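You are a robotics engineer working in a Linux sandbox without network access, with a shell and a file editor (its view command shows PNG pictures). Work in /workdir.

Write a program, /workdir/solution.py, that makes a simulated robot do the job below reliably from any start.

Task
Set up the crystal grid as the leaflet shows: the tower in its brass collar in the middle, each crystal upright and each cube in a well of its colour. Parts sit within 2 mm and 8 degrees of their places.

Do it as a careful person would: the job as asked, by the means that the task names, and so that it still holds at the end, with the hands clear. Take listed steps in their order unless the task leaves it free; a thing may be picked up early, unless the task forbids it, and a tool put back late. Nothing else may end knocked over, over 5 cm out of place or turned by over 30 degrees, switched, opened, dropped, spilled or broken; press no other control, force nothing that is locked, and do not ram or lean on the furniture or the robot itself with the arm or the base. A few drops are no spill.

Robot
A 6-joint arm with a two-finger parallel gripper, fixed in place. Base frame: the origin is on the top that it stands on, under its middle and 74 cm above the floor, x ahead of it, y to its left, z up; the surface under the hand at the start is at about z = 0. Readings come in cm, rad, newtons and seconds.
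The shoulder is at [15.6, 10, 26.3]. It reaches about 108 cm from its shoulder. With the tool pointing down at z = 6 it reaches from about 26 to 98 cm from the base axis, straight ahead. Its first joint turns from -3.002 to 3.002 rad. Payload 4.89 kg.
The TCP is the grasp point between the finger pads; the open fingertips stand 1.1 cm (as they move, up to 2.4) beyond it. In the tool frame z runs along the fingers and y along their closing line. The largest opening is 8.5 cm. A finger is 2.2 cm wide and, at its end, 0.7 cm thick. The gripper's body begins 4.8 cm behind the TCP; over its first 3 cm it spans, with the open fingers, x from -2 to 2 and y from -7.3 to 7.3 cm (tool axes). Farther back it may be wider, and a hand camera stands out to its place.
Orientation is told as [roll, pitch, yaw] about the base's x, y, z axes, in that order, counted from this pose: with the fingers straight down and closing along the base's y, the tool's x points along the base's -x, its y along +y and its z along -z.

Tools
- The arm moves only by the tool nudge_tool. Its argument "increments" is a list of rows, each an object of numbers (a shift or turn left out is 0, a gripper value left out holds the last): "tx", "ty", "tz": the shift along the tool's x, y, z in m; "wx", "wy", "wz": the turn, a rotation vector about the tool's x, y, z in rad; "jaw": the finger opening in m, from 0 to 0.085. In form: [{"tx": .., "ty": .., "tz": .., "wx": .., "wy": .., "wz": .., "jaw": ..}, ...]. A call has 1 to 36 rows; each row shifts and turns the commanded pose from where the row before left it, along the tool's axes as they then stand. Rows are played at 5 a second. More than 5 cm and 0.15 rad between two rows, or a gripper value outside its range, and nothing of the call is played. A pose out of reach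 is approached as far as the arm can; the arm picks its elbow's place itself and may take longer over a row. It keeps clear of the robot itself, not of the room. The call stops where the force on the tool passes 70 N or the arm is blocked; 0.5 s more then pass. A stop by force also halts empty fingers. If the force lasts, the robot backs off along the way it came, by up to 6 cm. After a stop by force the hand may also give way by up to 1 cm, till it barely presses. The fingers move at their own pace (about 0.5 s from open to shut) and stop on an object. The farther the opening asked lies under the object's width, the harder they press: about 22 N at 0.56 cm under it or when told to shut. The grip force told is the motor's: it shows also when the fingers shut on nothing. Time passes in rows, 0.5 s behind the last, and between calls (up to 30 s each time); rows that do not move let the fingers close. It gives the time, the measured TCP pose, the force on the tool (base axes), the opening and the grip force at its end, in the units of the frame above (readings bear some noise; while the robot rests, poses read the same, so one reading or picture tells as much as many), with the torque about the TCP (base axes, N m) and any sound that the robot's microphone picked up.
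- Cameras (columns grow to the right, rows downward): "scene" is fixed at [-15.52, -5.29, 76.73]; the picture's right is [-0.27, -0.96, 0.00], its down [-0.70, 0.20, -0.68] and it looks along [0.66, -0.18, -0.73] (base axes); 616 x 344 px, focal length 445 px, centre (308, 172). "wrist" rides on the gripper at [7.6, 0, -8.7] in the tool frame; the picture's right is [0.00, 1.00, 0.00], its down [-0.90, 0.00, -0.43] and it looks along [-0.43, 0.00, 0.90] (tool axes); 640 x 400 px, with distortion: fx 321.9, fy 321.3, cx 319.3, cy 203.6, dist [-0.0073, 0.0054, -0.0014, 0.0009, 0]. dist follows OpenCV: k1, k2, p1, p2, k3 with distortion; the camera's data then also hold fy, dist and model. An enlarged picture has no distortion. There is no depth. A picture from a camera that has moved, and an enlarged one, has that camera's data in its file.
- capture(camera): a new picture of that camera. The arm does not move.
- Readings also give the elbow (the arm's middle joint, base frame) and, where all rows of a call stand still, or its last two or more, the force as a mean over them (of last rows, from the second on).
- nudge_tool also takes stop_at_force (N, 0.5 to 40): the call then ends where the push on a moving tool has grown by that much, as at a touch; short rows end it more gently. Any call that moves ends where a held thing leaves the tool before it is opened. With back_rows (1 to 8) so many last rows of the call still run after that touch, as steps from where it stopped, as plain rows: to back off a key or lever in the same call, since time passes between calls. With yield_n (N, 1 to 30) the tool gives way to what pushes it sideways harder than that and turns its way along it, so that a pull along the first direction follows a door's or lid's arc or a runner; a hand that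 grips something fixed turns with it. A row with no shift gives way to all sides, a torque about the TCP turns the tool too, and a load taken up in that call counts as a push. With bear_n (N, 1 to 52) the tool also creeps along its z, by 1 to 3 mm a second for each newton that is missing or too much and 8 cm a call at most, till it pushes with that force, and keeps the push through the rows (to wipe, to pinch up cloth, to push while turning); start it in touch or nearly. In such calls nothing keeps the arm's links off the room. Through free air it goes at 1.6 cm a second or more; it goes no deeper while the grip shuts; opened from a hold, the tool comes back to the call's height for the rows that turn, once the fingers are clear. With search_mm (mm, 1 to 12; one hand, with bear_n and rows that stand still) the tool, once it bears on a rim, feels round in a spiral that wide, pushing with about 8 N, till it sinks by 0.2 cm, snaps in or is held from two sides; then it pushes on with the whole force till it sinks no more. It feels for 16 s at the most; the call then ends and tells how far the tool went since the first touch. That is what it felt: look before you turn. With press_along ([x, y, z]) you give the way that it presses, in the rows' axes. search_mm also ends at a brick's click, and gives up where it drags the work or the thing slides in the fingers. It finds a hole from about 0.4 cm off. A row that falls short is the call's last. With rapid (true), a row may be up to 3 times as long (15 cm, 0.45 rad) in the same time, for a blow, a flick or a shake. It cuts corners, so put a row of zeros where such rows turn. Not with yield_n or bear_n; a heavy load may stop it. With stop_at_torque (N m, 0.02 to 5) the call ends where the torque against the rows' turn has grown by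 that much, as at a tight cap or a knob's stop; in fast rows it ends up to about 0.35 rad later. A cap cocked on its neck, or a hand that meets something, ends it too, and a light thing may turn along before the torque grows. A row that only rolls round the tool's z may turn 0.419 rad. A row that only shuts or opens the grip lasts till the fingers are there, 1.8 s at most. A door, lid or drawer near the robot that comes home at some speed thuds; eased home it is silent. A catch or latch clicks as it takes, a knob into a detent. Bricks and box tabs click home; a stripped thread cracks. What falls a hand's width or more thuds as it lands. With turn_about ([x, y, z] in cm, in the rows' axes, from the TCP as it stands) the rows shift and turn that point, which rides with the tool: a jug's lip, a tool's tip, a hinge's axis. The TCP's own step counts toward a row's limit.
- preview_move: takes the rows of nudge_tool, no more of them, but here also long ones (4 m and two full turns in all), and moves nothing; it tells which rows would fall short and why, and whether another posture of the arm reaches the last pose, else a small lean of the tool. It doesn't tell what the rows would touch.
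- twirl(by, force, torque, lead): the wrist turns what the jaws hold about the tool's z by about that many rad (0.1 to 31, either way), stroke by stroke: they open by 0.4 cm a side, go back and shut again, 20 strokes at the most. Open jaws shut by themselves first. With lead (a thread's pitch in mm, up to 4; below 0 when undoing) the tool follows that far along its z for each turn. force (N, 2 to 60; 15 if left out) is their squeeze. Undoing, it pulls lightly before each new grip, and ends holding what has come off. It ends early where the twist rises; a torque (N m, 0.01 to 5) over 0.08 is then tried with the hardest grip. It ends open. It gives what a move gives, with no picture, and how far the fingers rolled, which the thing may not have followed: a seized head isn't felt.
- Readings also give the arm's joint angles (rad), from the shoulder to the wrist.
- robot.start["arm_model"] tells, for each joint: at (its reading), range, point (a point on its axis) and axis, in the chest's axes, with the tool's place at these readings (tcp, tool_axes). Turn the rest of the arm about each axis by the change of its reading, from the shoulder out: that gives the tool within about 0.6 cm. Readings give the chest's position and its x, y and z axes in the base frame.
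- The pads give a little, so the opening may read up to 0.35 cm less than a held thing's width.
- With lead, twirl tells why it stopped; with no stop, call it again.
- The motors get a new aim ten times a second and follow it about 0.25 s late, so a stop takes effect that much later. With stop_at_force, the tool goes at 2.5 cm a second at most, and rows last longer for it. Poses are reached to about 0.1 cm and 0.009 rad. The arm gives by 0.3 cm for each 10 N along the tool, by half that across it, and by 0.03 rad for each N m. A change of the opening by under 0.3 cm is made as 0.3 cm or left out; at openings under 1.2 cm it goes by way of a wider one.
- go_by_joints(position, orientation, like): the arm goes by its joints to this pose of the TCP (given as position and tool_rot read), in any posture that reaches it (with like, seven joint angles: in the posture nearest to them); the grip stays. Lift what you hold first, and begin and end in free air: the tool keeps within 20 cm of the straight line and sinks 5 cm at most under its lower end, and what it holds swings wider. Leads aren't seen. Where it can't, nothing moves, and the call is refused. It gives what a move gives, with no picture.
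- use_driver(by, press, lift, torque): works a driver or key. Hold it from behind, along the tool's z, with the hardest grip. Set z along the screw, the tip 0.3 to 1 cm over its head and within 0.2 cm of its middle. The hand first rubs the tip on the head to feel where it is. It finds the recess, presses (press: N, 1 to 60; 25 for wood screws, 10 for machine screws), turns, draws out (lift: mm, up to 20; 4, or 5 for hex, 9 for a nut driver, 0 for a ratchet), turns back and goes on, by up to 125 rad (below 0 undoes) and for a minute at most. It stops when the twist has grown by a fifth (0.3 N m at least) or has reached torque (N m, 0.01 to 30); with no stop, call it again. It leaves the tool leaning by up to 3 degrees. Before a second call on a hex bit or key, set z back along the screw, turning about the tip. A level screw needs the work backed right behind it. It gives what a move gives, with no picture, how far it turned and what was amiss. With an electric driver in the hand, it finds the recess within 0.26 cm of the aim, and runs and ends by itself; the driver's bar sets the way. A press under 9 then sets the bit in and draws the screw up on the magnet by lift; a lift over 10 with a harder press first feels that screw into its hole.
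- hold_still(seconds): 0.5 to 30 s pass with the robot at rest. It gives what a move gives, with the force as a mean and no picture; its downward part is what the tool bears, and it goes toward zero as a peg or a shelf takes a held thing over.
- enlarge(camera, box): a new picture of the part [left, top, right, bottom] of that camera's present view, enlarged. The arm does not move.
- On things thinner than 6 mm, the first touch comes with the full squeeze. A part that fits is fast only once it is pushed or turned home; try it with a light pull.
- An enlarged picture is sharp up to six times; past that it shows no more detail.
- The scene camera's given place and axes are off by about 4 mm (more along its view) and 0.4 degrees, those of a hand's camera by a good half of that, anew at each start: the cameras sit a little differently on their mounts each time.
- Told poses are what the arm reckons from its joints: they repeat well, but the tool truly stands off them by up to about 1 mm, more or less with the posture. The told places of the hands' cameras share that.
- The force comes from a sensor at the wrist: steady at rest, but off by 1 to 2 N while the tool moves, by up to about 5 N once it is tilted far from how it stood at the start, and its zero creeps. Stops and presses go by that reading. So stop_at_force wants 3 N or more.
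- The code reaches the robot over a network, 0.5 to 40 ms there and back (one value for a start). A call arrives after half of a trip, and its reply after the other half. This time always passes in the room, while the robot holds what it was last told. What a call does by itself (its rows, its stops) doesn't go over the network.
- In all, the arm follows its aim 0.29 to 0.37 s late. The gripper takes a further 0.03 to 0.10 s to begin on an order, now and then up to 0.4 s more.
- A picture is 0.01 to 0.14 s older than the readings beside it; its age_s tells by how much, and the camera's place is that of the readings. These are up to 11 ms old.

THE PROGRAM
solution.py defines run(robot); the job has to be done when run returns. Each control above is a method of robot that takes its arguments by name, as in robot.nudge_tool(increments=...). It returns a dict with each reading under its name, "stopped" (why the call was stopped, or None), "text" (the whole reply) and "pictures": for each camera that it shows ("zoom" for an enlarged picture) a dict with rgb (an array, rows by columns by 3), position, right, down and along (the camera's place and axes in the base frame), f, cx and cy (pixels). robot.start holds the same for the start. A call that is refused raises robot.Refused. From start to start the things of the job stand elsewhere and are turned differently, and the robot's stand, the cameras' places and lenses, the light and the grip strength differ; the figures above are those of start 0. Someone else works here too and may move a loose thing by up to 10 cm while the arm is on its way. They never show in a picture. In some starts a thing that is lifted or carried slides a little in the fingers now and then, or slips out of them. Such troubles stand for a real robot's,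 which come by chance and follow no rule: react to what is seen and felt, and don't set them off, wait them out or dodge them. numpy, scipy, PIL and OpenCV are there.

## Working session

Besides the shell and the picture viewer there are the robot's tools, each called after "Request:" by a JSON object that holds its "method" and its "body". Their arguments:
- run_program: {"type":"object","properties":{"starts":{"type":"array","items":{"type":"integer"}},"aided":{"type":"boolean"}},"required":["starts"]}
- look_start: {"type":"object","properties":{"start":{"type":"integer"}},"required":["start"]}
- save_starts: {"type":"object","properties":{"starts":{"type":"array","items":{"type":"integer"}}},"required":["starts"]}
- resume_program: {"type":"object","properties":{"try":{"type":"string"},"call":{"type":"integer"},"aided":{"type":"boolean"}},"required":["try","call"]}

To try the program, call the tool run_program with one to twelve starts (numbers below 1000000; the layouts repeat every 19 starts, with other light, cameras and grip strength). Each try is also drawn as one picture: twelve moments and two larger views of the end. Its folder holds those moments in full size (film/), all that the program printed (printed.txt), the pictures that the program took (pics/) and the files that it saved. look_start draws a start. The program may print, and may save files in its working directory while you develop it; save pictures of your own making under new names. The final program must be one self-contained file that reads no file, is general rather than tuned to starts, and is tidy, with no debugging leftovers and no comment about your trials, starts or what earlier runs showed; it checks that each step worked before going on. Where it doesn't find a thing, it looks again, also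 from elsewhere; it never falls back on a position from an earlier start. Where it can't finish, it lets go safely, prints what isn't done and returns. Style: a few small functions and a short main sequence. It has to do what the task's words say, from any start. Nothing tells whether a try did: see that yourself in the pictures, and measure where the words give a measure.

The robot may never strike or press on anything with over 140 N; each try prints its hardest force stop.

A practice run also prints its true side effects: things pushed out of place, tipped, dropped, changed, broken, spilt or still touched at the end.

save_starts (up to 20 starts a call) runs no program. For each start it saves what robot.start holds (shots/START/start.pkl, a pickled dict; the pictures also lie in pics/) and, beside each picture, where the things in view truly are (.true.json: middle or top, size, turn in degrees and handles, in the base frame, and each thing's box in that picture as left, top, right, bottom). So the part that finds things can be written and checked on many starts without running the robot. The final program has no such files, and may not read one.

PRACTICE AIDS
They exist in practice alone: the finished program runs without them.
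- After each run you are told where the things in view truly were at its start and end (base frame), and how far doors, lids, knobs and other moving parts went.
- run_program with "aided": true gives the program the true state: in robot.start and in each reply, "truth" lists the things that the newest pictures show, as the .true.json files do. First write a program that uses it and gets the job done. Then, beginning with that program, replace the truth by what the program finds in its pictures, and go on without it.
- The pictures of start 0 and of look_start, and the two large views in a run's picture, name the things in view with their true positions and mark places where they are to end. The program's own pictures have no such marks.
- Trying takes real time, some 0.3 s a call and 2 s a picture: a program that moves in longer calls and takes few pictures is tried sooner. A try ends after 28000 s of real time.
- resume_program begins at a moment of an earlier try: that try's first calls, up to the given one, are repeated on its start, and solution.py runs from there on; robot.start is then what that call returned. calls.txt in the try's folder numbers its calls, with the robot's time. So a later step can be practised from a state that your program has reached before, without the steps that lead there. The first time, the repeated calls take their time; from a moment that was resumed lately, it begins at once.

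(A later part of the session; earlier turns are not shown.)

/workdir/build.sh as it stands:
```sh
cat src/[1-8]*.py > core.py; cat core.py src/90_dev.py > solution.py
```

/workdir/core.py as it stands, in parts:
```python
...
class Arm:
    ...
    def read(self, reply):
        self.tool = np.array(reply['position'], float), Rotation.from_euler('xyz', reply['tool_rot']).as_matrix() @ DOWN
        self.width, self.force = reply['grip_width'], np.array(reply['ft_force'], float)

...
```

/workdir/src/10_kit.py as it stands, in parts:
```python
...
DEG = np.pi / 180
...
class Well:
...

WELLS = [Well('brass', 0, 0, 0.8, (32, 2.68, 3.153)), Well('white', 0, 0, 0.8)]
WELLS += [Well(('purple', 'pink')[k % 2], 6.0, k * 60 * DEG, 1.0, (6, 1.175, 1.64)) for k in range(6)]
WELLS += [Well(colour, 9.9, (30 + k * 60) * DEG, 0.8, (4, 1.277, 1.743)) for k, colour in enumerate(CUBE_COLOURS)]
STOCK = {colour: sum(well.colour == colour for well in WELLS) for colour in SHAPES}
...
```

View /workdir/runs/007_start0/film.png

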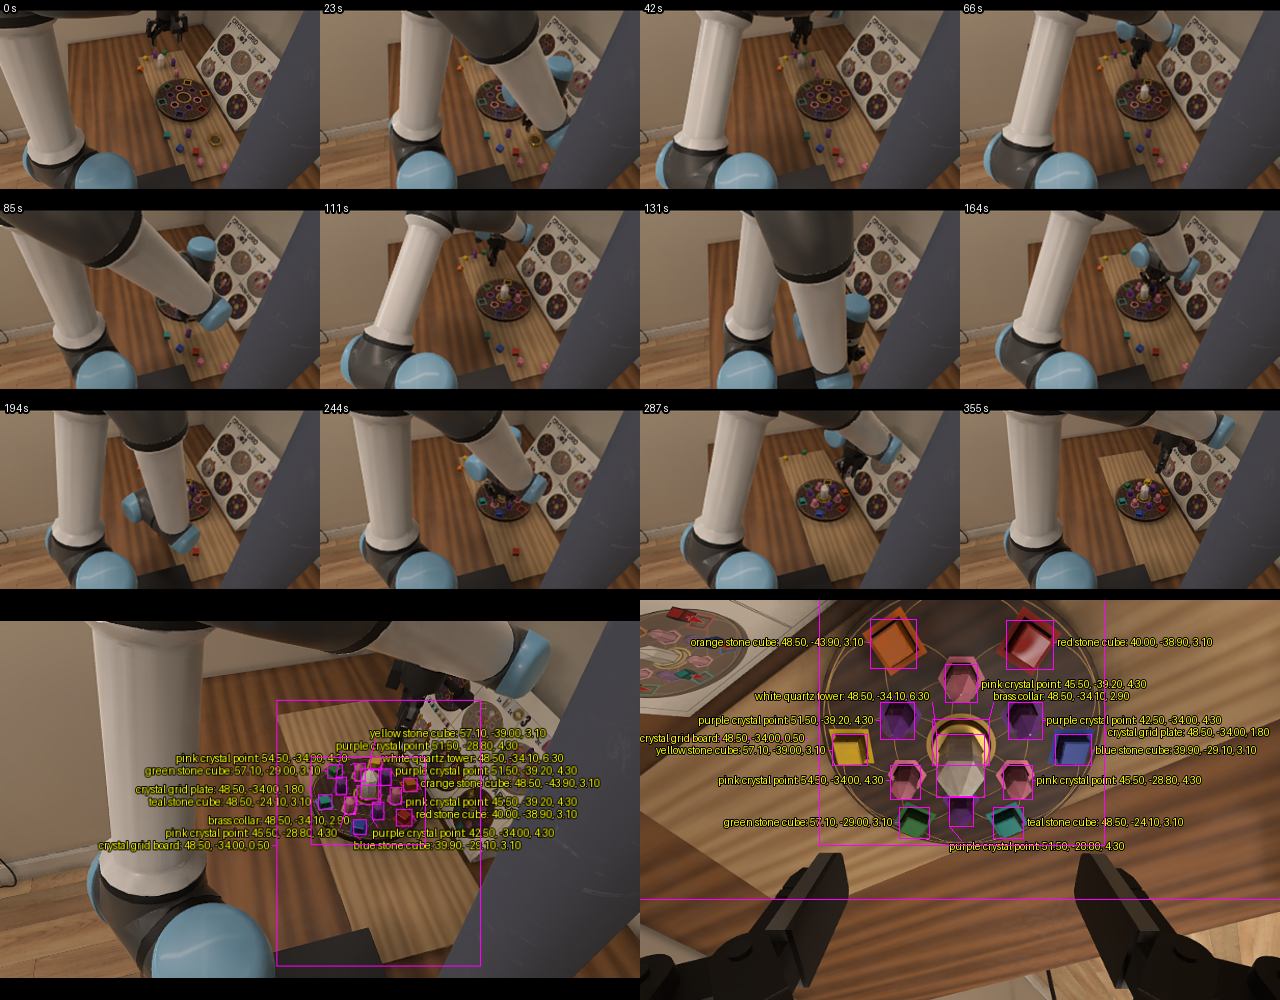

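```bash
cd /workdir && ls runs/007_start0 && cut -c1-190 runs/007_start0/log.txt
```

```text
calls.txt
film
film.png
log.txt
pics
pics.pkl
printed.txt
solution.py
   1.7   look_at [ 50. -34.   3.] True [ 49.24 -34.12  21.9 ] y-157 t0
   5.3   look_at [ 50. -34.   3.] True [ 49.37 -33.69  21.83] y111 t0
   8.9   look_at [ 50. -34.   3.] True [ 49.78 -33.92  21.85] y20 t0
   8.9 plate [ 48.42 -33.99   2.7 ] y180 t0 mount [-0.05  0.08  0.39] [ 0.2  -0.1  -0.18] cast [-0.01  0.  ]
  11.7   look_at [ 76. -29.   1.] True [ 82.19 -23.23  27.75] y45 t12
  11.7    id #4 white [ 71.7 -32.2   2.4] -> white [ 73.5  -30.76   5.12] y62 t0 8.4:14/0.89
  11.7    id #5 pink [ 63.7 -36.6   2.4] -> pink [ 64.36 -36.21   3.36] y17 t0 4.9:10/0.85
  11.7    id #6 green [ 83.5 -35.5   2.4] -> green [ 83.47 -35.5    1.99] y50 t0 2.2:9/0.87
  11.7    id #7 orange [ 74.  -20.2   1.5] -> orange [ 74.04 -20.17   1.66] y143 t30 2.2:7/0.94
  11.7    id #8 yellow [ 81.1 -24.3   2.4] -> yellow [ 81.07 -24.39   2.01] y51 t0 2.2:8/0.93
  11.7    id #9 purple [ 72.4 -37.5   2.4] -> purple [ 72.77 -37.1    3.35] y22 t0 4.9:9/0.92
  11.7    id #10 purple [ 81.6 -30.2   2.4] -> purple [ 81.88 -29.89   3.36] y14 t0 4.9:10/0.89
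  11.7   scan #3 missing {'teal', 'red', 'purple', 'pink', 'blue', 'brass'}
  17.3   look_at [ 20. -29.   1.] True [ 28.64 -28.91  27.76] y-0 t11
  17.3    id #12 brass [ 25.  -38.2   2.4] -> brass [ 24.83 -38.28   1.78] y-12 t0 1.6:26/0.88
  17.3    id #13 pink [ 11.9 -36.6   1.5] -> pink [ 13.41 -36.1    3.36] y25 t0 4.9:10/0.91
  17.3    id #14 pink [ 16.8 -29.    2.4] -> pink [ 17.31 -29.     3.36] y10 t0 4.9:9/0.87
  17.3    id #15 red [ 21.9 -29.2   2.4] -> red [ 21.99 -29.2    2.  ] y69 t0 2.2:9/0.90
  17.3    id #16 teal [ 31.4 -20.9   1.5] -> teal [ 31.6  -21.2    2.01] y73 t0 2.2:9/0.89
  17.3    id #17 blue [ 24.9 -24.1   2.4] -> blue [ 24.9 -24.2   2. ] y35 t0 2.2:9/0.90
  17.3    id #18 purple [ 29.5 -29.3   2.4] -> purple [ 29.91 -29.29   3.35] y-15 t0 4.9:8/0.85
  17.3   scan #11 missing 
  17.3 PLAN brass [ 24.83 -38.28   1.78] y-12 t0 well [ 48.4 -34.    2.7] cost 0.1/0.0 pick [ 24.83 -38.28   4.1 ] y-22 t0 place [ 48.42 -33.99   5.03] y-10 t0 open 6.58
  21.4    id #20 brass [ 24.8 -38.3   1.8] -> brass [ 24.86 -38.28   1.72] y108 t0 1.6:27/0.89
  21.4   scan #19 missing 
  26.1    follow True {'stop_at_force': 6} err [-0.02 -0.01 -0.08] F [-0.3 -0.2  0.2] w 6.59
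  27.9   took brass w 5.0
  30.8    hand #21 True [-0.03 -0.05  0.06] [ 0.24 -0.32 -0.06] ev 22.9 sh 0.76 w 5.0
  30.8    plate #21 True [ 0.02  0.02 -0.01] 0.000 sh 0.93
  32.5    hand #22 True [ 0.02 -0.01 -0.06] [ 0.02  0.37 -0.3 ] ev 22.4 sh 0.79 w 5.0
  32.5    plate #22 True [-0.    0.    0.05] 0.000 sh 0.95
  36.4    STOP stopped in row 10: the force on the tool changed by as much as was asked; the commanded pose now lies on the r [ 48.43 -34.09   5.19] F [ 0.7 -0.8  0.3] w 5.0
  36.4    follow False {'stop_at_force': 8} err [ 0.   -0.07  0.3 ] F [ 0.3 -0.4  1.1] w 5.0
  36.4   insert True
  39.8    seat #24 brass True [0.01 0.08 0.26] [-0.05 -0.17 -0.01] ev 21.8 sh 0.90
  39.8 PLAN white [ 73.5  -30.76   5.12] y62 t0 well [ 48.4 -34.1   6.1] cost 0.2/0.0 pick [ 73.5  -30.76   6.23] y32 t0 place [ 48.44 -34.06   7.25] y30 t0 open 4.800000000000001
  42.2    id #26 white [ 73.5 -30.8   5.1] -> white [ 73.46 -30.73   5.1 ] y2 t0 8.4:12/0.89
  42.2   scan #25 missing 
  46.7    follow True {'stop_at_force': 6} err [ 0.01 -0.03 -0.06] F [ 0.4 -0.7  0.1] w 4.83
  47.9   took white w 3.21
  51.0    hand #27 True [ 0.05 -0.01  0.06] [ 0.19  0.33 -0.5 ] ev 12.4 sh 0.84 w 3.21
  51.0    plate #27 True [ 0.01 -0.02 -0.03] 0.000 sh 0.91
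  52.5    hand #28 True [-0.05 -0.02  0.01] [-0.11  0.1   0.62] ev 12.5 sh 0.87 w 3.21
  52.5    plate #28 True [-0.02 -0.    0.  ] 0.000 sh 0.95
  58.5    follow True {'stop_at_force': 8} err [-0.   -0.03  0.23] F [-1.   0.2  6.4] w 3.21
  58.5   insert True
  62.8    seat #30 white True [-0.05  0.02  0.19] [ 0.05 -0.01 -0.15] ev 10.7 sh 0.93
  62.8 PLAN pink [ 64.36 -36.21   3.36] y17 t0 well [ 45.4 -39.2   4.2] cost 0.2/0.0 pick [ 64.36 -36.21   4.55] y47 t0 place [ 45.42 -39.2    5.35] y30 t0 open 3.6
  64.7    id #32 pink [ 64.4 -36.2   3.4] -> pink [ 64.35 -36.13   3.35] y17 t0 4.9:8/0.90
  64.7   scan #31 missing 
  69.4    follow True {'stop_at_force': 6} err [ 0.02  0.   -0.09] F [ 0.  -0.2 -0.4] w 3.65
  70.8   took pink w 2.0
  73.1    hand #33 True [-0.01 -0.03  0.09] [ 0.25  0.45 -0.29] ev 5.9 sh 0.74 w 2.0
  73.1    plate #33 True [ 0.01  0.02 -0.02] 0.000 sh 0.93
  74.6    hand #34 True [ 0.05 -0.04 -0.09] [-0.2  -0.36  0.64] ev 5.3 sh 0.66 w 2.0
  74.6    plate #34 True [-0.02  0.02  0.01] 0.000 sh 0.93
  79.8    follow True {'stop_at_force': 8} err [0.06 0.   0.2 ] F [-0.2  0.5  3.5] w 2.0
  79.8   insert True
  83.2    seat #36 pink True [0.03 0.08 0.18] [-0.2  -0.35  0.56] ev 6.4 sh 0.85
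  83.2 PLAN purple [ 29.91 -29.29   3.35] y-15 t0 well [ 42.4 -34.    4.2] cost 0.2/0.0 pick [ 29.9  -29.29   4.54] y15 t0 place [ 42.41 -33.97   5.34] y30 t0 open 3.6
  85.4    id #38 purple [ 29.9 -29.3   3.4] -> purple [ 29.93 -29.26   3.35] y45 t0 4.9:9/0.90
  85.4    id #39 white [ 9.5 -6.6  1.5] -> None None 8.4:3/0.69 1.6:3/0.58 4.9:3/0.69 2.2:2/0.63
  85.4   scan #37 missing 
  91.1    follow True {'stop_at_force': 6} err [0.03 0.   0.01] F [-0.3  0.3  0.4] w 3.59
  92.5   took purple w 2.0
  94.6    hand #40 True [-0.14 -0.05  0.23] [0.1  1.4  0.17] ev 5.8 sh 0.79 w 2.0
  94.6    plate #40 True [ 0.02 -0.02 -0.  ] 0.000 sh 0.92
  96.1    hand #41 True [-0.01 -0.03 -0.03] [0.09 0.32 0.62] ev 5.2 sh 0.78 w 2.0
  96.1    plate #41 True [0.   0.   0.03] 0.000 sh 0.93
  99.8    STOP stopped in row 10: the force on the tool changed by as much as was asked; the commanded pose now lies on the r [ 42.63 -33.97   6.1 ] F [-0.1 -0.3 -1. ] w 2.0
  99.8    follow False {'stop_at_force': 8} err [-0.03 -0.03  0.63] F [-0.7 -0.2 -1. ] w 2.0
  99.8   insert True
 103.3    seat #43 purple True [-0.04  0.01  0.12] [ 0.21 -0.37  0.31] ev 7.3 sh 0.86
 103.3 PLAN purple [ 72.77 -37.1    3.35] y22 t0 well [ 51.4 -28.8   4.2] cost 0.2/0.0 pick [ 72.77 -37.1    4.54] y52 t0 place [ 51.44 -28.78   5.36] y30 t0 open 3.6
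 105.8    id #45 purple [ 72.8 -37.1   3.4] -> purple [ 72.75 -37.03   3.35] y22 t0 4.9:9/0.90
 105.8   scan #44 missing 
 110.5    follow True {'stop_at_force': 6} err [ 0.01 -0.05  0.05] F [0.3 0.6 0.3] w 3.59
 111.8   took purple w 2.0
 114.2    hand #46 True [-0.04 -0.04  0.1 ] [-0.44  0.72 -0.15] ev 6.3 sh 0.73 w 2.0
 114.2    plate #46 True [ 0.02  0.   -0.01] 0.000 sh 0.91
 115.8    hand #47 True [-0.05 -0.04  0.05] [0.01 0.51 1.07] ev 5.9 sh 0.81 w 2.0
 115.8    plate #47 True [-0.01 -0.02  0.01] 0.000 sh 0.92
 119.9    follow True {'stop_at_force': 8} err [-0.02 -0.01  0.03] F [-0.3  0.3  1.4] w 2.0
 119.9   insert True
 123.4    seat #49 purple True [-0.01 -0.05  0.12] [0.12 0.3  0.71] ev 7.2 sh 0.85
 123.4 PLAN pink [ 17.31 -29.     3.36] y10 t0 well [ 54.4 -34.    4.2] cost 0.1/0.0 pick [ 17.31 -29.     4.55] y-20 t0 place [ 54.45 -33.99   5.36] y30 t0 open 3.6
 126.2    id #51 pink [ 17.3 -29.    3.4] -> pink [ 17.33 -28.95   3.35] y10 t0 4.9:8/0.87
 126.2   scan #50 missing 
 130.9    follow True {'stop_at_force': 6} err [-0.06  0.02 -0.05] F [0.4 0.4 0.1] w 3.59
 132.3   took pink w 2.0
 135.8    hand #52 True [ 0.06 -0.04  0.06] [ 0.3   0.57 -0.63] ev 6.7 sh 0.80 w 2.0
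 135.8    plate #52 True [-0.01 -0.   -0.01] 0.000 sh 0.90
 137.3    hand #53 True [ 0.05 -0.02 -0.05] [-0.5  -0.4   1.07] ev 6.2 sh 0.79 w 2.0
 137.3    plate #53 True [ 0.    0.02 -0.02] 0.000 sh 0.91
 142.5    follow True {'stop_at_force': 8} err [0.05 0.02 0.18] F [-0.8  0.6  5.1] w 2.0
 142.5   insert True
 146.4    seat #55 pink True [-0.01 -0.03  0.16] [-0.21  0.08  0.65] ev 6.5 sh 0.84
 146.4 PLAN purple [ 81.88 -29.89   3.36] y14 t0 well [ 51.4 -39.2   4.1] cost 0.4/0.0 pick [ 81.88 -29.89   4.54] y44 t0 place [ 51.44 -39.17   5.33] y-30 t0 open 3.6
 149.0    id #57 purple [ 81.9 -29.9   3.4] -> purple [ 81.87 -29.84   3.35] y14 t0 4.9:9/0.91
 149.0   scan #56 missing 
 153.6    follow True {'stop_at_force': 6} err [ 0.02 -0.06  0.05] F [-0.3  0.   0.6] w 3.59
 154.8   took purple w 2.0
 158.0    hand #58 True [-0.03 -0.05 -0.03] [-0.   -0.94 -1.  ] ev 4.8 sh 0.68 w 2.0
 158.0    plate #58 True [-0.01 -0.01 -0.01] 0.000 sh 0.90
 159.6    hand #59 True [-0.04 -0.02  0.08] [-0.65  0.83  0.49] ev 5.0 sh 0.77 w 2.0
 159.6    plate #59 True [0.02 0.02 0.03] 0.000 sh 0.93
 163.7    follow True {'stop_at_force': 8} err [-0.01 -0.01  0.14] F [ 0.2 -0.6  1.5] w 2.0
 163.7   insert True
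 167.2    seat #61 purple True [0.04 0.01 0.17] [-0.27  0.09 -0.07] ev 7.3 sh 0.87
 167.2 PLAN pink [ 13.41 -36.1    3.36] y25 t0 well [ 45.4 -28.8   4.2] cost 0.2/0.0 pick [ 13.41 -36.1    4.55] y-65 t0 place [ 45.45 -28.77   5.35] y-30 t0 open 3.6
 170.1    id #63 pink [ 13.4 -36.1   3.4] -> pink [ 13.44 -36.01   3.35] y25 t0 4.9:8/0.89
 170.1   scan #62 missing 
 174.8    follow True {'stop_at_force': 6} err [ 0.01 -0.03 -0.01] F [-0.6  0.1 -0.2] w 3.59
 176.1   took pink w 2.0
 178.9    hand #64 True [ 0.07 -0.03  0.04] [ 0.05 -0.61 -0.91] ev 5.5 sh 0.70 w 2.0
 178.9    plate #64 True [-0.01  0.   -0.02] 0.000 sh 0.92
 180.5    hand #65 True [ 0.08 -0.01 -0.13] [ 0.26 -0.7  -0.66] ev 4.7 sh 0.71 w 2.0
 180.5    plate #65 True [-0.02 -0.01  0.02] 0.000 sh 0.92
 184.3    STOP stopped in row 11: the force on the tool changed by as much as was asked; the commanded pose now lies on the r [ 45.35 -28.78   5.46] F [ 0.6 -0.1  0.4] w 2.0
 184.3    follow False {'stop_at_force': 8} err [ 0.06 -0.05  0.31] F [0.2 0.3 0.6] w 2.0
 184.3   insert True
 187.7    seat #67 pink True [-0.06  0.05  0.15] [ 0.27 -0.35 -1.32] ev 6.5 sh 0.85
 187.7 PLAN teal [ 31.6  -21.2    2.01] y73 t0 well [ 48.4 -24.1   3. ] cost 0.2/0.0 pick [ 31.6  -21.2    4.33] y-17 t0 place [ 48.43 -24.08   5.33] y-0 t0 open 3.8000000000000003
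 189.6    id #69 teal [ 31.6 -21.2   2. ] -> teal [ 31.62 -21.18   2.01] y73 t0 2.2:7/0.89
 189.6   scan #68 missing 
 194.1    follow True {'stop_at_force': 6} err [-0.02  0.05  0.04] F [ 0.1 -0.7  0.1] w 3.81
 195.3   took teal w 2.19
 197.6    hand #70 True [-0.03 -0.08  0.13] [-0.4   0.42  0.11] ev 6.8 sh 0.86 w 2.19
 197.6    plate #70 True [ 0.03  0.02 -0.  ] 0.000 sh 0.93
 199.1    hand #71 True [ 0.09  0.01 -0.15] [0.23 0.02 0.39] ev 7.4 sh 0.82 w 2.19
 199.1    plate #71 True [ 0.   -0.02  0.01] 0.000 sh 0.90
 204.1    follow True {'stop_at_force': 8} err [ 0.   -0.01  0.19] F [-1.1  0.4  5.9] w 2.19
 204.1   insert True
 208.2    seat #73 teal True [-0.05  0.01  0.15] [0.49 0.06 0.46] ev 8.1 sh 0.91
 208.2 PLAN blue [ 24.9 -24.2   2. ] y35 t0 well [ 39.9 -29.    3. ] cost 0.2/0.0 pick [ 24.9  -24.2    4.33] y-55 t0 place [ 39.88 -29.02   5.34] y-30 t0 open 3.8000000000000003
 210.6    id #75 blue [ 24.9 -24.2   2. ] -> blue [ 24.93 -24.16   2.01] y35 t0 2.2:8/0.93
 210.6   scan #74 missing 
 215.2    follow True {'stop_at_force': 6} err [ 0.01 -0.07 -0.01] F [-0.7  0.  -0.2] w 3.81
 216.4   took blue w 2.19
 218.7    hand #76 True [-0.1  -0.07  0.18] [-0.23 -0.33 -0.04] ev 7.2 sh 0.88 w 2.19
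 218.7    plate #76 True [-0.01  0.02 -0.02] 0.001 sh 0.93
 220.2    hand #77 True [ 0.05  0.02 -0.06] [-0.26 -0.13  0.03] ev 7.2 sh 0.83 w 2.19
 220.2    plate #77 True [ 0.   -0.02  0.01] 0.000 sh 0.93
 223.8    STOP stopped in row 10: the force on the tool changed by as much as was asked; the commanded pose now lies on the r [ 39.92 -29.19   5.93] F [ 0.2 -0.2  0.5] w 2.19
 223.8    follow False {'stop_at_force': 8} err [-0.   -0.05  0.58] F [-0.2 -0.1  0.6] w 2.19
 225.8    hand #78 True [ 0.03 -0.04 -0.02] [-0.24 -0.08 -0.39] ev 7.0 sh 0.81 w 2.19
 225.8    plate #78 True [ 0.01  0.02 -0.  ] 0.000 sh 0.92
 229.5    STOP stopped in row 10: the force on the tool changed by as much as was asked; the commanded pose now lies on the r [ 39.97 -29.13   5.98] F [ 0.  -0.6  0.5] w 2.19
 229.5    follow False {'stop_at_force': 11} err [-0.01  0.01  0.65] F [ 0.1 -0.2  0.7] w 2.19
 231.5    hand #79 True [-0.03  0.02 -0.  ] [0.1  0.27 0.27] ev 7.1 sh 0.83 w 2.19
 231.5    plate #79 True [-0.01 -0.   -0.01] 0.000 sh 0.92
 235.4    STOP stopped in row 11: the force on the tool changed by as much as was asked; the commanded pose now lies on the r [ 39.95 -29.08   5.92] F [-0.8 -0.1  1.1] w 2.19
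 235.4    follow False {'stop_at_force': 14} err [-0.01 -0.02  0.6 ] F [-1.3  0.6  1.6] w 2.19
 237.4    hand #80 True [ 0.03 -0.   -0.03] [-0.03  0.23 -0.22] ev 7.1 sh 0.81 w 2.19
 237.4    plate #80 True [-0.01 -0.01  0.  ] 0.000 sh 0.92
 241.4    follow True {'stop_at_force': 17} err [-0.02  0.01  0.13] F [-0.2  0.7  3.4] w 2.19
 241.4   insert True
 244.9    seat #82 blue True [-0.01  0.03  0.18] [-0.13 -2.04 -0.63] ev 7.9 sh 0.91
 244.9 PLAN red [ 21.99 -29.2    2.  ] y69 t0 well [ 39.9 -38.9   3. ] cost 0.4/0.0 pick [ 22.   -29.2    4.33] y-21 t0 place [ 39.86 -38.92   5.33] y30 t0 open 3.8000000000000003
 246.8    id #84 red [ 22.  -29.2   2. ] -> red [ 22.02 -29.16   2.01] y69 t0 2.2:8/0.93
 246.8   scan #83 missing 
 251.5    follow True {'stop_at_force': 6} err [ 0.01 -0.01 -0.03] F [ 0.2 -0.2 -0.1] w 3.81
 252.9   took red w 2.19
 255.6    hand #85 True [-0.08 -0.03  0.18] [-0.1  0.1 -0.4] ev 8.4 sh 0.82 w 2.19
 255.6    plate #85 True [-0.01 -0.02 -0.  ] 0.001 sh 0.91
 257.1    hand #86 True [ 0.06 -0.    0.01] [0.37 0.5  0.15] ev 7.9 sh 0.80 w 2.19
 257.1    plate #86 True [0.03 0.01 0.  ] 0.001 sh 0.92
 261.1    follow True {'stop_at_force': 8} err [-0.03  0.02  0.04] F [-0.2 -0.4  0. ] w 2.19
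 261.1   insert True
 264.6    seat #88 red True [-0.01 -0.01  0.18] [-0.05 -2.32 -0.02] ev 7.6 sh 0.90
 264.6 PLAN orange [ 74.04 -20.17   1.66] y143 t30 well [ 48.5 -43.9   3. ] cost 1.6/1.3 pick [ 74.04 -19.01   3.68] y45 t30 place [ 48.45 -43.89   5.33] y0 t0 open 3.8000000000000003
 267.9    id #90 orange [ 74.  -20.2   1.7] -> orange [ 74.03 -20.17   1.68] y143 t30 2.2:7/0.89
 267.9   scan #89 missing 
 272.6    follow True {'stop_at_force': 6} err [ 0.   -0.03 -0.04] F [-0.1  0.   0.4] w 3.81
 273.8   took orange w 2.19
 276.9    hand #91 True [ 0.   -0.05  0.13] [-0.3   0.58 -0.14] ev 7.2 sh 0.81 w 2.19
 276.9    plate #91 True [ 0.01  0.01 -0.02] 0.000 sh 0.92
 278.5    hand #92 True [ 0.06 -0.01 -0.16] [ 0.34 -0.57  0.46] ev 6.9 sh 0.76 w 2.19
 278.5    plate #92 True [-0.04 -0.02  0.01] 0.000 sh 0.90
 283.4    follow True {'stop_at_force': 8} err [ 0.03 -0.    0.25] F [-0.6  1.   5. ] w 2.19
 283.4   insert True
 287.3    seat #94 orange True [0.04 0.   0.22] [-1.23  0.07  0.34] ev 7.3 sh 0.89
 287.3 PLAN yellow [ 81.07 -24.39   2.01] y51 t0 well [ 57.  -38.9   3. ] cost 0.4/0.0 pick [ 81.07 -24.39   4.34] y51 t0 place [ 57.   -38.94   5.32] y60 t0 open 3.8000000000000003
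 290.4    id #96 yellow [ 81.1 -24.4   2. ] -> yellow [ 81.06 -24.35   2.02] y51 t0 2.2:9/0.93
 290.4   scan #95 missing 
 294.9    follow True {'stop_at_force': 6} err [-0.02 -0.09 -0.03] F [0.4 0.4 0. ] w 3.81
 296.2   took yellow w 2.19
 299.0    hand #97 True [-0.01 -0.02  0.17] [-0.32  1.09  0.3 ] ev 7.5 sh 0.76 w 2.19
 299.0    plate #97 True [0.   0.01 0.01] 0.001 sh 0.92
 300.5    hand #98 True [ 0.13 -0.03 -0.3 ] [ 0.15 -0.97  0.19] ev 7.1 sh 0.74 w 2.19
 300.5    plate #98 True [ 0.   -0.02  0.  ] 0.000 sh 0.90
 303.7    STOP stopped in row 8: the force on the tool changed by as much as was asked; the commanded pose now lies on the ro [ 57.04 -39.15   5.94] F [0.  0.  0.9] w 2.19
 303.7    follow False {'stop_at_force': 8} err [0.08 0.   0.85] F [-0.1  0.3  1.1] w 2.19
 305.8    hand #99 True [ 0.03 -0.02 -0.02] [ 0.07 -0.11 -0.32] ev 7.3 sh 0.77 w 2.19
 305.8    plate #99 True [ 0. -0. -0.] 0.000 sh 0.90
 309.1    STOP stopped in row 8: the force on the tool changed by as much as was asked; the commanded pose now lies on the ro [ 57.05 -39.18   5.94] F [-0.7 -0.2  0.9] w 2.19
 309.1    follow False {'stop_at_force': 11} err [-0.01  0.01  0.87] F [-0.8  0.5  1.4] w 2.19
 311.2    hand #100 True [ 0.01  0.01 -0.01] [-0.14 -0.09  0.52] ev 6.2 sh 0.67 w 2.19
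 311.2    plate #100 True [ 0.02  0.   -0.  ] 0.000 sh 0.90
 316.1    follow True {'stop_at_force': 14} err [ 0.   -0.01  0.36] F [-1.8  1.4  7.4] w 2.19
 316.1   insert True
 320.0    seat #102 yellow True [ 0.03 -0.01  0.19] [-0.7   0.02  0.59] ev 7.7 sh 0.92
 320.0 PLAN green [ 83.47 -35.5    1.99] y50 t0 well [ 57. -29.   3.] cost 0.3/0.0 pick [ 83.47 -35.5    4.32] y50 t0 place [ 57.03 -29.05   5.33] y30 t0 open 3.8000000000000003
 323.1    id #104 green [ 83.5 -35.5   2. ] -> green [ 83.47 -35.46   2.01] y50 t0 2.2:8/0.92
 323.1   scan #103 missing 
 327.7    follow True {'stop_at_force': 6} err [-0.01 -0.08 -0.03] F [-0.3  0.4  0. ] w 3.81
 328.9   took green w 2.19
 331.8    hand #105 True [-0.08 -0.03  0.21] [ 0.05  0.95 -0.27] ev 7.4 sh 0.84 w 2.19
 331.8    plate #105 True [-0. -0. -0.] 0.000 sh 0.87
 334.1    hand #106 True [ 0.03  0.   -0.08] [ 0.19 -0.03  0.21] ev 6.8 sh 0.79 w 2.19
 334.1    plate #106 True [ 0.01 -0.01  0.02] 0.000 sh 0.83
 338.1    follow True {'stop_at_force': 8} err [-0.03  0.02  0.07] F [-0.6 -0.5  2.1] w 2.19
 338.1   insert True
 341.6    seat #108 green True [ 0.02 -0.    0.16] [-0.    1.97 -0.28] ev 7.3 sh 0.91
 343.2   look_at [ 48. -34.   3.] True [ 52.43 -31.67  22.33] y30 t11
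 343.2    plate #109 True [-0.01  0.03  0.  ] 0.000 sh 0.83
 343.2    seat #110 brass False [-0.05  0.07  0.39] [ 0.9  -1.03  0.97] ev 7.7 sh 0.73
 343.2    seat #111 white True [-0.11 -0.01  0.29] [-0.5   0.55 -0.21] ev 11.0 sh 0.89
 343.2    seat #112 purple True [-0.03  0.05  0.13] [-0.09 -0.29  0.2 ] ev 6.8 sh 0.87
 343.2    seat #113 pink True [0.02 0.06 0.14] [ 0.1  -0.28  0.71] ev 6.8 sh 0.82
 343.2    seat #114 purple True [0.01 0.02 0.16] [-0.32 -0.21 -0.16] ev 8.3 sh 0.87
 343.2    seat #115 pink True [ 0.   -0.02  0.14] [-0.37  0.22  0.68] ev 6.9 sh 0.86
 343.2    seat #116 purple True [-0.03 -0.05  0.13] [0.2  0.2  0.63] ev 7.5 sh 0.85
 343.2    seat #117 pink True [-0.05  0.03  0.16] [-0.02  0.14 -1.48] ev 7.9 sh 0.88
 343.2    seat #118 red True [-0.04  0.02  0.13] [-0.   -0.28 -0.15] ev 7.2 sh 0.91
 343.2    seat #119 orange True [-0.    0.02  0.19] [-0.29  0.03  0.16] ev 7.8 sh 0.83
 343.2    seat #120 yellow False [0.   0.09 0.38] [ 0.22 -0.05  0.91] ev 8.1 sh 0.86
 343.2    seat #121 green True [ 0.02 -0.    0.18] [ 0.05  0.65 -0.17] ev 8.2 sh 0.90
 343.2    seat #122 teal False [-0.11 -0.15  0.46] [-0.5  -0.16  0.44] ev 7.7 sh 0.81
 343.2    seat #123 blue True [-0.06  0.05  0.13] [ 0.15 -0.49 -0.93] ev 8.2 sh 0.83
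 347.0   look_at [ 48. -34.   3.] True [ 52.84 -35.19  22.34] y-15 t12
 347.0    plate #124 True [-0.   -0.01 -0.01] 0.000 sh 0.83
 347.0    seat #125 brass False [-0.04  0.09  0.4 ] [-1.03 -1.15 -1.66] ev 8.5 sh 0.72
 347.0    seat #126 yellow True [ 0.04 -0.    0.25] [ 0.29 -0.02  0.89] ev 7.6 sh 0.77
 347.0    seat #127 teal True [-0.07  0.04  0.11] [ 0.2  -0.46  0.28] ev 8.4 sh 0.87
 354.7   look_at [ 48. -34.   3.] True [ 46.23 -37.95  22.37] y-120 t12
 354.7    plate #128 True [ 0.01  0.02 -0.  ] 0.000 sh 0.86
 354.7    seat #129 brass True [-0.02 -0.05 -0.04] [-0.17  0.36  1.03] ev 9.7 sh 0.76
```

```bash
cd /workdir && python - <<'E'
import re
s=open('src/10_kit.py').read()
s=s.replace("Well('brass', 0, 0, 0.8, (32, 2.68, 3.153)), Well('white', 0, 0, 0.8)","Well('brass', 0, 0, 0.6, (32, 2.68, 3.153)), Well('white', 0, 0, 0.6)")
s=s.replace("k * 60 * DEG, 1.0, (6,","k * 60 * DEG, 0.9, (6,").replace("* DEG, 0.8, (4,","* DEG, 0.7, (4,")
open('src/10_kit.py','w').write(s)
E
sh build.sh; grep -v "^ *[0-9.]* *\(id\|scan\|plate\|took\)" runs/007_start3/log.txt | grep "hand\|STOP\|follow.*8\|insert" | cut -c1-150 | awk 'NR<70' | sed 's/stopped in row.*lies on the r//' ; time python t_plan.py
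```

```text
  34.2    hand #21 True [-0.08  0.06  0.03] [-0.16 -0.38 -0.29] ev 20.8 sh 0.72 w 4.96
  35.8    hand #22 True [ 0.01 -0.01 -0.04] [0.17 0.5  0.34] ev 21.9 sh 0.76 w 4.96
  39.9    STOP  [ 43.58 -39.03   5.23] F
  39.9    follow False {'stop_at_force': 8} err [-0.   -0.04  0.34] F [0.1 0.4 1.6] w 4.96
  39.9   insert True
  55.0    follow True {'stop_at_force': 6} err [0.02 0.02 0.03] F [ 0.   0.  -0.4] w 4.81
  60.0    hand #31 True [-0.02  0.04  0.08] [0.09 0.51 0.13] ev 9.5 sh 0.81 w 3.18
  61.6    hand #32 True [ 0.03 -0.02 -0.03] [ 0.11 -0.26 -0.3 ] ev 9.3 sh 0.78 w 3.18
  66.3    STOP  [ 43.48 -39.09   7.49] F
  66.3    follow False {'stop_at_force': 8} err [ 0.01 -0.    0.28] F [-0.2  0.9  1.8] w 3.18
  66.3   insert True
  80.5    hand #37 True [ 0.07  0.02 -0.05] [-0.02 -0.77 -0.25] ev 4.9 sh 0.70 w 2.0
  82.1    hand #38 True [ 0.1   0.01 -0.15] [-0.49 -0.08  1.39] ev 5.4 sh 0.71 w 2.0
  86.2    STOP  [ 40.42 -33.78   5.51] F
  86.2    follow False {'stop_at_force': 8} err [ 0.08 -0.02  0.4 ] F [ 0.2 -0.2  1.2] w 2.0
  86.2   insert True
 100.7    hand #43 True [-0.12  0.02  0.11] [-0.47  0.48  1.9 ] ev 4.9 sh 0.64 w 2.0
 102.3    hand #44 True [-0.26  0.02  0.33] [ 0.14  2.94 -1.19] ev 5.9 sh 0.78 w 2.0
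 106.2    STOP  [ 46.86 -33.69   6.33] F
 106.2    follow False {'stop_at_force': 8} err [-0.02 -0.07  0.58] F [-0.3  0.2  0.6] w 2.0
 106.2   insert True
 116.9    follow True {'stop_at_force': 6} err [-0.01  0.04 -0.08] F [ 0.3 -0.1  0.2] w 3.59
 121.5    hand #49 True [ 0.05  0.02 -0.06] [-0.59 -0.41  2.49] ev 5.1 sh 0.71 w 2.0
 123.1    hand #50 True [ 0.01 -0.   -0.04] [-0.02  0.03  0.13] ev 6.0 sh 0.75 w 2.0
 127.4    STOP  [ 49.45 -39.06   5.39] F
 127.4    follow False {'stop_at_force': 8} err [0.05 0.07 0.32] F [0.1 0.3 1.2] w 2.0
 127.4   insert True
 143.5    hand #55 True [-0.04  0.05  0.13] [0.32 0.45 1.61] ev 5.9 sh 0.81 w 2.0
 145.0    hand #56 True [0.01 0.   0.03] [-0.17  0.36 -1.62] ev 6.7 sh 0.84 w 2.0
 149.2    follow True {'stop_at_force': 8} err [-0.03  0.04  0.05] F [ 0.3 -0.3  0.1] w 2.0
 149.2   insert True
 165.3    hand #61 True [-0.07  0.01  0.21] [-0.11  1.19  0.3 ] ev 6.3 sh 0.80 w 2.0
 166.8    hand #62 True [ 0.    0.   -0.04] [ 0.12  0.11 -0.17] ev 5.8 sh 0.78 w 2.0
 171.1    follow True {'stop_at_force': 8} err [ 0.03 -0.04  0.08] F [-0.2  0.4  1.5] w 2.0
 171.1   insert True
 183.3    follow True {'stop_at_force': 6} err [ 0.02 -0.05 -0.08] F [-0.3 -0.3  0.4] w 3.59
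 190.7    hand #67 True [ 0.07 -0.02  0.01] [-0.1   0.34 -1.14] ev 4.1 sh 0.69 w 2.0
 192.3    hand #68 True [ 0.   -0.03 -0.03] [-0.11 -0.5  -0.4 ] ev 4.6 sh 0.68 w 2.0
 195.7    STOP o [ 40.37 -44.35   6.25] F
 195.7    follow False {'stop_at_force': 8} err [ 0.03 -0.02  0.93] F [-0.8  1.   0.4] w 2.0
 197.8    hand #69 True [ 0.02 -0.01  0.02] [-0.1   0.19  1.74] ev 5.2 sh 0.68 w 2.0
 201.4    STOP o [ 40.37 -44.36   6.26] F
 203.5    hand #70 True [-0.04  0.01  0.05] [0.09 1.05 0.04] ev 5.7 sh 0.74 w 2.0
 207.8   insert True
 218.4    follow True {'stop_at_force': 6} err [-0.03  0.02 -0.04] F [-0.3 -0.7 -0.2] w 3.81
 222.3    hand #75 True [-0.12 -0.07  0.15] [-0.22  0.83  0.03] ev 7.2 sh 0.82 w 2.18
 223.9    hand #76 True [ 0.01 -0.02  0.  ] [ 0.08  0.38 -0.29] ev 6.7 sh 0.78 w 2.18
 227.9    follow True {'stop_at_force': 8} err [ 0.   -0.04  0.09] F [-0.1 -0.2  1.1] w 2.18
 227.9   insert True
 238.8    follow True {'stop_at_force': 6} err [-0.03 -0.   -0.04] F [-0.2 -0.2  0.2] w 3.81
 242.3    hand #81 True [-0.1  -0.09  0.14] [-0.22  0.7   0.01] ev 6.8 sh 0.84 w 2.18
 243.9    hand #82 True [ 0.04 -0.02 -0.07] [-0.03  0.34 -0.93] ev 7.1 sh 0.82 w 2.18
 248.0    follow True {'stop_at_force': 8} err [-0.   -0.05  0.12] F [0.1 0.7 4.6] w 2.18
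 248.0   insert True
 259.1    follow True {'stop_at_force': 6} err [ 0.02 -0.03  0.04] F [0.1 0.  0.4] w 3.81
 262.7    hand #87 True [-0.   -0.07  0.08] [-0.4   0.71  0.33] ev 6.7 sh 0.86 w 2.18
 264.2    hand #88 True [ 0.04 -0.02 -0.13] [ 0.17 -0.39  0.25] ev 6.1 sh 0.72 w 2.18
 268.4    STOP  [ 35.08 -34.14   5.46] F
 268.4    follow False {'stop_at_force': 8} err [-0.04 -0.02  0.26] F [0.3 0.1 1.4] w 2.18
 268.4   insert True
 279.7    follow True {'stop_at_force': 6} err [ 0.  0. -0.] F [ 0.  -0.2  0.1] w 3.81
 283.7    hand #93 True [-0.13 -0.03  0.12] [-0.17  0.57 -0.48] ev 7.1 sh 0.81 w 2.18
 285.3    hand #94 True [ 0.01 -0.02  0.07] [-0.07  0.38  0.68] ev 7.0 sh 0.80 w 2.18
 289.3    follow True {'stop_at_force': 8} err [-0.01 -0.03  0.03] F [ 0.5 -0.1  1.4] w 2.18
 289.3   insert True
 300.8    follow True {'stop_at_force': 6} err [-0.06 -0.03  0.03] F [ 0.2 -0.2  0. ] w 3.81
 304.9    hand #99 True [-0.02 -0.09  0.26] [-0.02  1.32 -0.73] ev 5.9 sh 0.76 w 2.18
 306.5    hand #100 True [-0.04 -0.02  0.02] [0.1  0.75 0.21] ev 6.1 sh 0.82 w 2.18
 310.5    follow True {'stop_at_force': 8} err [ 0.02 -0.01 -0.03] F [1.8 1.9 1.1] w 2.18
start11 2s ['purple SPOT 5.4 t35/55', 'green 2.8 t11/24', "NOPLAN ['red']"]
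start2 3s ['white SPOT -0.9 t0/0', 'white SPOT 4.3 t45/45', 'red SPOT 2.4 t20/20', 'red SPOT -1.6 t0/0', 'red SPOT -1.7 t0/0', 'red SPOT -1.7 t0/0', 'red SPOT -1.7 t0/0', 'red SPOT -1.7 t0/0', 'red SPOT -1.7 t0/0']
start6 3s ['purple 2.9 t12/12', 'pink 2.8 t12/12', 'teal 3.0 t24/24', 'orange SPOT -1.5 t0/0', 'orange SPOT -1.8 t0/0', 'orange SPOT -1.7 t0/0', 'orange SPOT -1.8 t0/0', 'orange SPOT -1.7 t0/0', 'orange SPOT -1.8 t0/0', 'orange SPOT -1.7 t0/0', 'orange SPOT -1.8 t0/0', 'orange SPOT -1.7 t0/0']
start0 1s []
start1 3s ['pink SPOT -0.9 t0/0', 'pink SPOT -1.3 t0/0', 'pink SPOT -1.4 t0/0', 'pink SPOT -1.4 t0/0', 'pink SPOT -1.4 t0/0', 'pink SPOT -1.4 t0/0', 'pink SPOT -1.4 t0/0']
start10 2s ['pink SPOT 5.3 t45/45']
start12 2s ['blue SPOT 2.6 t23/35']
start14 2s ['purple SPOT -0.1 t0/0', 'purple SPOT 5.2 t45/45']
start17 3s ['red SPOT -1.4 t0/0', 'red SPOT -1.7 t0/0', 'red SPOT -1.8 t0/0', 'red SPOT -1.7 t0/0', 'red SPOT -1.8 t0/0', 'red SPOT -1.7 t0/0', 'red SPOT -1.8 t0/0', 'red SPOT -1.7 t0/0']
start4 2s []
start5 3s ['purple SPOT 5.2 t45/45', 'pink SPOT 1.2 t20/20', 'pink SPOT -1.4 t0/0', 'pink SPOT -1.4 t0/0', 'pink SPOT -1.4 t0/0', 'pink SPOT -1.4 t0/0', 'pink SPOT -1.4 t0/0', 'teal 3.4 t20/35']
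start8 2s ['purple SPOT 5.2 t45/45']
real	0m49.473s
user	0m50.100s
sys	0m0.475s
```

```bash
cd /workdir && ls shots/6/pics; python - <<'E'
import json,glob
for s in (6,2,0):
  for f in glob.glob('shots/%d/pics/*.true.json'%s):
    d=json.load(open(f))
    L=d if isinstance(d,list) else d.get('things',d)
    for t in L:
        if 'cube' in t['name'] and (len(t)>5 or t['name'].startswith('red')): print(s,json.dumps(t))
    break
E
grep "\*\*\*\|^==" view/truth.txt | cut -c1-120 | sed 's/ 14 \[.*//' 
```

```text
000_scene.json
000_scene.png
000_scene.true.json
000_wrist.json
000_wrist.png
000_wrist.true.json
6 {"name": "red stone cube", "centre": [35.4, -22.7, 2.0], "size": [2.2, 2.2, 2.2], "yaw": -170.0, "tilt": 0, "foot_top_z": [0.9, 3.1], "box": [411, -1, 440, 12]}
6 {"name": "yellow stone cube", "centre": [35.9, 42.3, 1.1], "size": [2.2, 2.2, 2.2], "yaw": -22.0, "tilt": 90, "foot_top_z": [0.0, 2.2]}
6 {"name": "green stone cube", "centre": [41.9, 38.0, 2.0], "size": [2.2, 2.2, 2.2], "yaw": 88.0, "tilt": 0, "foot_top_z": [0.9, 3.1]}
6 {"name": "teal stone cube", "centre": [30.8, -20.4, 2.0], "size": [2.2, 2.2, 2.2], "yaw": -53.0, "tilt": 0, "foot_top_z": [0.9, 3.1]}
6 {"name": "blue stone cube", "centre": [23.7, -24.4, 1.1], "size": [2.2, 2.2, 2.2], "yaw": -59.0, "tilt": 90, "foot_top_z": [0.0, 2.2]}
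2 {"name": "red stone cube", "centre": [10.7, -29.8, 1.1], "size": [2.2, 2.2, 2.2], "yaw": 100.0, "tilt": 90, "foot_top_z": [0.0, 2.2]}
2 {"name": "orange stone cube", "centre": [75.8, -26.0, 2.0], "size": [2.2, 2.2, 2.2], "yaw": -113.0, "tilt": 0, "foot_top_z": [0.9, 3.1], "box": [379, 383, 398, 405]}
2 {"name": "yellow stone cube", "centre": [74.9, -21.7, 2.0], "size": [2.2, 2.2, 2.2], "yaw": 140.0, "tilt": 0, "foot_top_z": [0.9, 3.1], "box": [404, 380, 425, 402]}
2 {"name": "green stone cube", "centre": [83.4, -25.4, 2.0], "size": [2.2, 2.2, 2.2], "yaw": -172.0, "tilt": 0, "foot_top_z": [0.9, 3.1]}
2 {"name": "teal stone cube", "centre": [32.0, -24.6, 2.0], "size": [2.2, 2.2, 2.2], "yaw": -156.0, "tilt": 0, "foot_top_z": [0.9, 3.1], "box": [423, 141, 452, 170]}
2 {"name": "blue stone cube", "centre": [19.2, -25.8, 2.0], "size": [2.2, 2.2, 2.2], "yaw": 61.0, "tilt": 0, "foot_top_z": [0.9, 3.1], "box": [428, 15, 466, 49]}
0 {"name": "red stone cube", "centre": [22.1, -29.2, 2.0], "size": [2.2, 2.2, 2.2], "yaw": 159.0, "tilt": 0, "foot_top_z": [0.9, 3.1]}
0 {"name": "orange stone cube", "centre": [74.1, -20.1, 1.7], "size": [2.2, 2.2, 2.2], "yaw": -135.0, "tilt": 30, "foot_top_z": [-0.1, 3.4], "box": [357, 262, 385, 287]}
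0 {"name": "yellow stone cube", "centre": [81.1, -24.3, 2.0], "size": [2.2, 2.2, 2.2], "yaw": 51.0, "tilt": 0, "foot_top_z": [0.9, 3.1], "box": [328, 301, 350, 328]}
0 {"name": "green stone cube", "centre": [83.5, -35.4, 2.0], "size": [2.2, 2.2, 2.2], "yaw": -40.0, "tilt": 0, "foot_top_z": [0.9, 3.1], "box": [253, 314, 276, 339]}
0 {"name": "teal stone cube", "centre": [31.7, -21.2, 2.0], "size": [2.2, 2.2, 2.2], "yaw": 73.0, "tilt": 0, "foot_top_z": [0.9, 3.1]}
0 {"name": "blue stone cube", "centre": [25.0, -24.2, 2.0], "size": [2.2, 2.2, 2.2], "yaw": -145.0, "tilt": 0, "foot_top_z": [0.9, 3.1]}
== 0
   orange stone cube      [74.1, -20.1, 1.7] r=77 loc [-25.6 -13.9] yaw -135.0 tilt 30 [-0.1, 3.4] *** 
== 1
   pink crystal point     [8.9, -37.5, 1.0] r=39 loc [39.6  3.5] yaw -82.0 tilt 90 [-0.5, 2.5] *** 
== 2
   white quartz tower     [89.9, -33.9, 1.6] r=96 loc [-41.4  -0.1] yaw 94.0 tilt 90 [-0.8, 4.0] *** 
   red stone cube         [10.7, -29.8, 1.1] r=32 loc [37.8 -4.2] yaw 100.0 tilt 90 [0.0, 2.2] *** 
== 3 13 []
== 4
   brass collar           [34.7, -18.9, 1.4] r=40 loc [37.3  4. ] yaw -137.0 tilt
== 5 11 [('plate', [48.5, -34.0, 1.8], -180.0), ('board', [48.5, -34.0, 0.5], -180.0)]
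   purple crystal point   [81.5, -17.9, 1.0] r=83 loc [-33.  -16.1] yaw 0.0 tilt 90 [-0.5, 2.5] *** 
   pink crystal point     [9.5, -30.5, 1.0] r=32 loc [39.  -3.5] yaw 113.0 tilt 90 [0.0, 2.0] *** 
== 6 13 []
   yellow stone cube      [35.9, 42.3, 1.1] r=55 loc [35.9 42.3] yaw -22.0 tilt 90 [0.0, 2.2] *** 
   blue stone cube        [23.7, -24.4, 1.1] r=34 loc [ 23.7 -24.4] yaw -59.0 tilt 90 [0.0, 2.2] *** 
== 7
   teal stone cube        [9.8, -38.7, 1.1] r=40 loc [38.7  4.7] yaw 9.0 tilt 90 [0.0, 2.2] *** 
== 8
   purple crystal point   [72.4, -22.9, 1.0] r=76 loc [-28.9 -16.1] yaw -172.0 tilt 90 [-0.5, 2.5] *** 
== 9
   red stone cube         [16.2, -31.0, 1.1] r=35 loc [39.  -5.6] yaw -113.0 tilt 90 [0.0, 2.2] *** 
   green stone cube       [74.1, 21.2, 1.1] r=77 loc [-38.9  -1.6] yaw 168.0 tilt 90 [0.0, 2.2] *** 
== 10
   pink crystal point     [21.6, -30.6, 1.0] r=37 loc [39.9 -2.1] yaw -30.0 tilt 90 [-0.5, 2.5] *** 
== 11
   purple crystal point   [65.1, -23.1, 1.0] r=69 loc [-21.6 -15.9] yaw -88.0 tilt 90 [0.0, 2.0] *** 
   red stone cube         [16.9, -24.0, 1.1] r=29 loc [ 26.6 -15. ] yaw 52.0 tilt 90 [0.0, 2.2] *** 
   green stone cube       [80.7, -35.1, 1.6] r=88 loc [-37.2  -3.9] yaw 56.0 tilt 28 [-0.1, 3.2] *** 
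== 12
   blue stone cube        [11.3, -28.6, 1.6] r=31 loc [37.2 -5.4] yaw 136.0 tilt 24 [-0.1, 3.2] *** 
== 13
   blue stone cube        [38.9, -55.0, 1.1] r=67 loc [38.5 -0.1] yaw -13.0 tilt 90 [0.0, 2.2] *** 
== 14
   purple crystal point   [83.0, -31.5, 1.0] r=89 loc [-39.5  -7.5] yaw 179.0 tilt 90 [0.0, 2.0] *** 
== 15
== 16 13 [('leaflet', [56.2, 32.9, 13.3], -45.0), ('plate', [39.2, 15.9, 1.8], -45.0), ('board', [39.2, 15.9, 0.5], -45.
== 17
   red stone cube         [9.9, -35.7, 1.1] r=37 loc [38.6  1.7] yaw 61.0 tilt 90 [0.0, 2.2] *** 
   green stone cube       [87.1, -29.6, 1.1] r=92 loc [-38.6  -4.4] yaw 161.0 tilt 90 [0.0, 2.2] *** 
== 18
   orange stone cube      [-0.6, 42.6, 1.6] r=43 loc [-37.1  -9.3] yaw -92.0 tilt 26 [-0.1, 3.3] *** 
   teal stone cube        [61.8, -2.2, 1.1] r=62 loc [38.7  3.1] yaw -45.0 tilt 90 [0.0, 2.2] *** 
```

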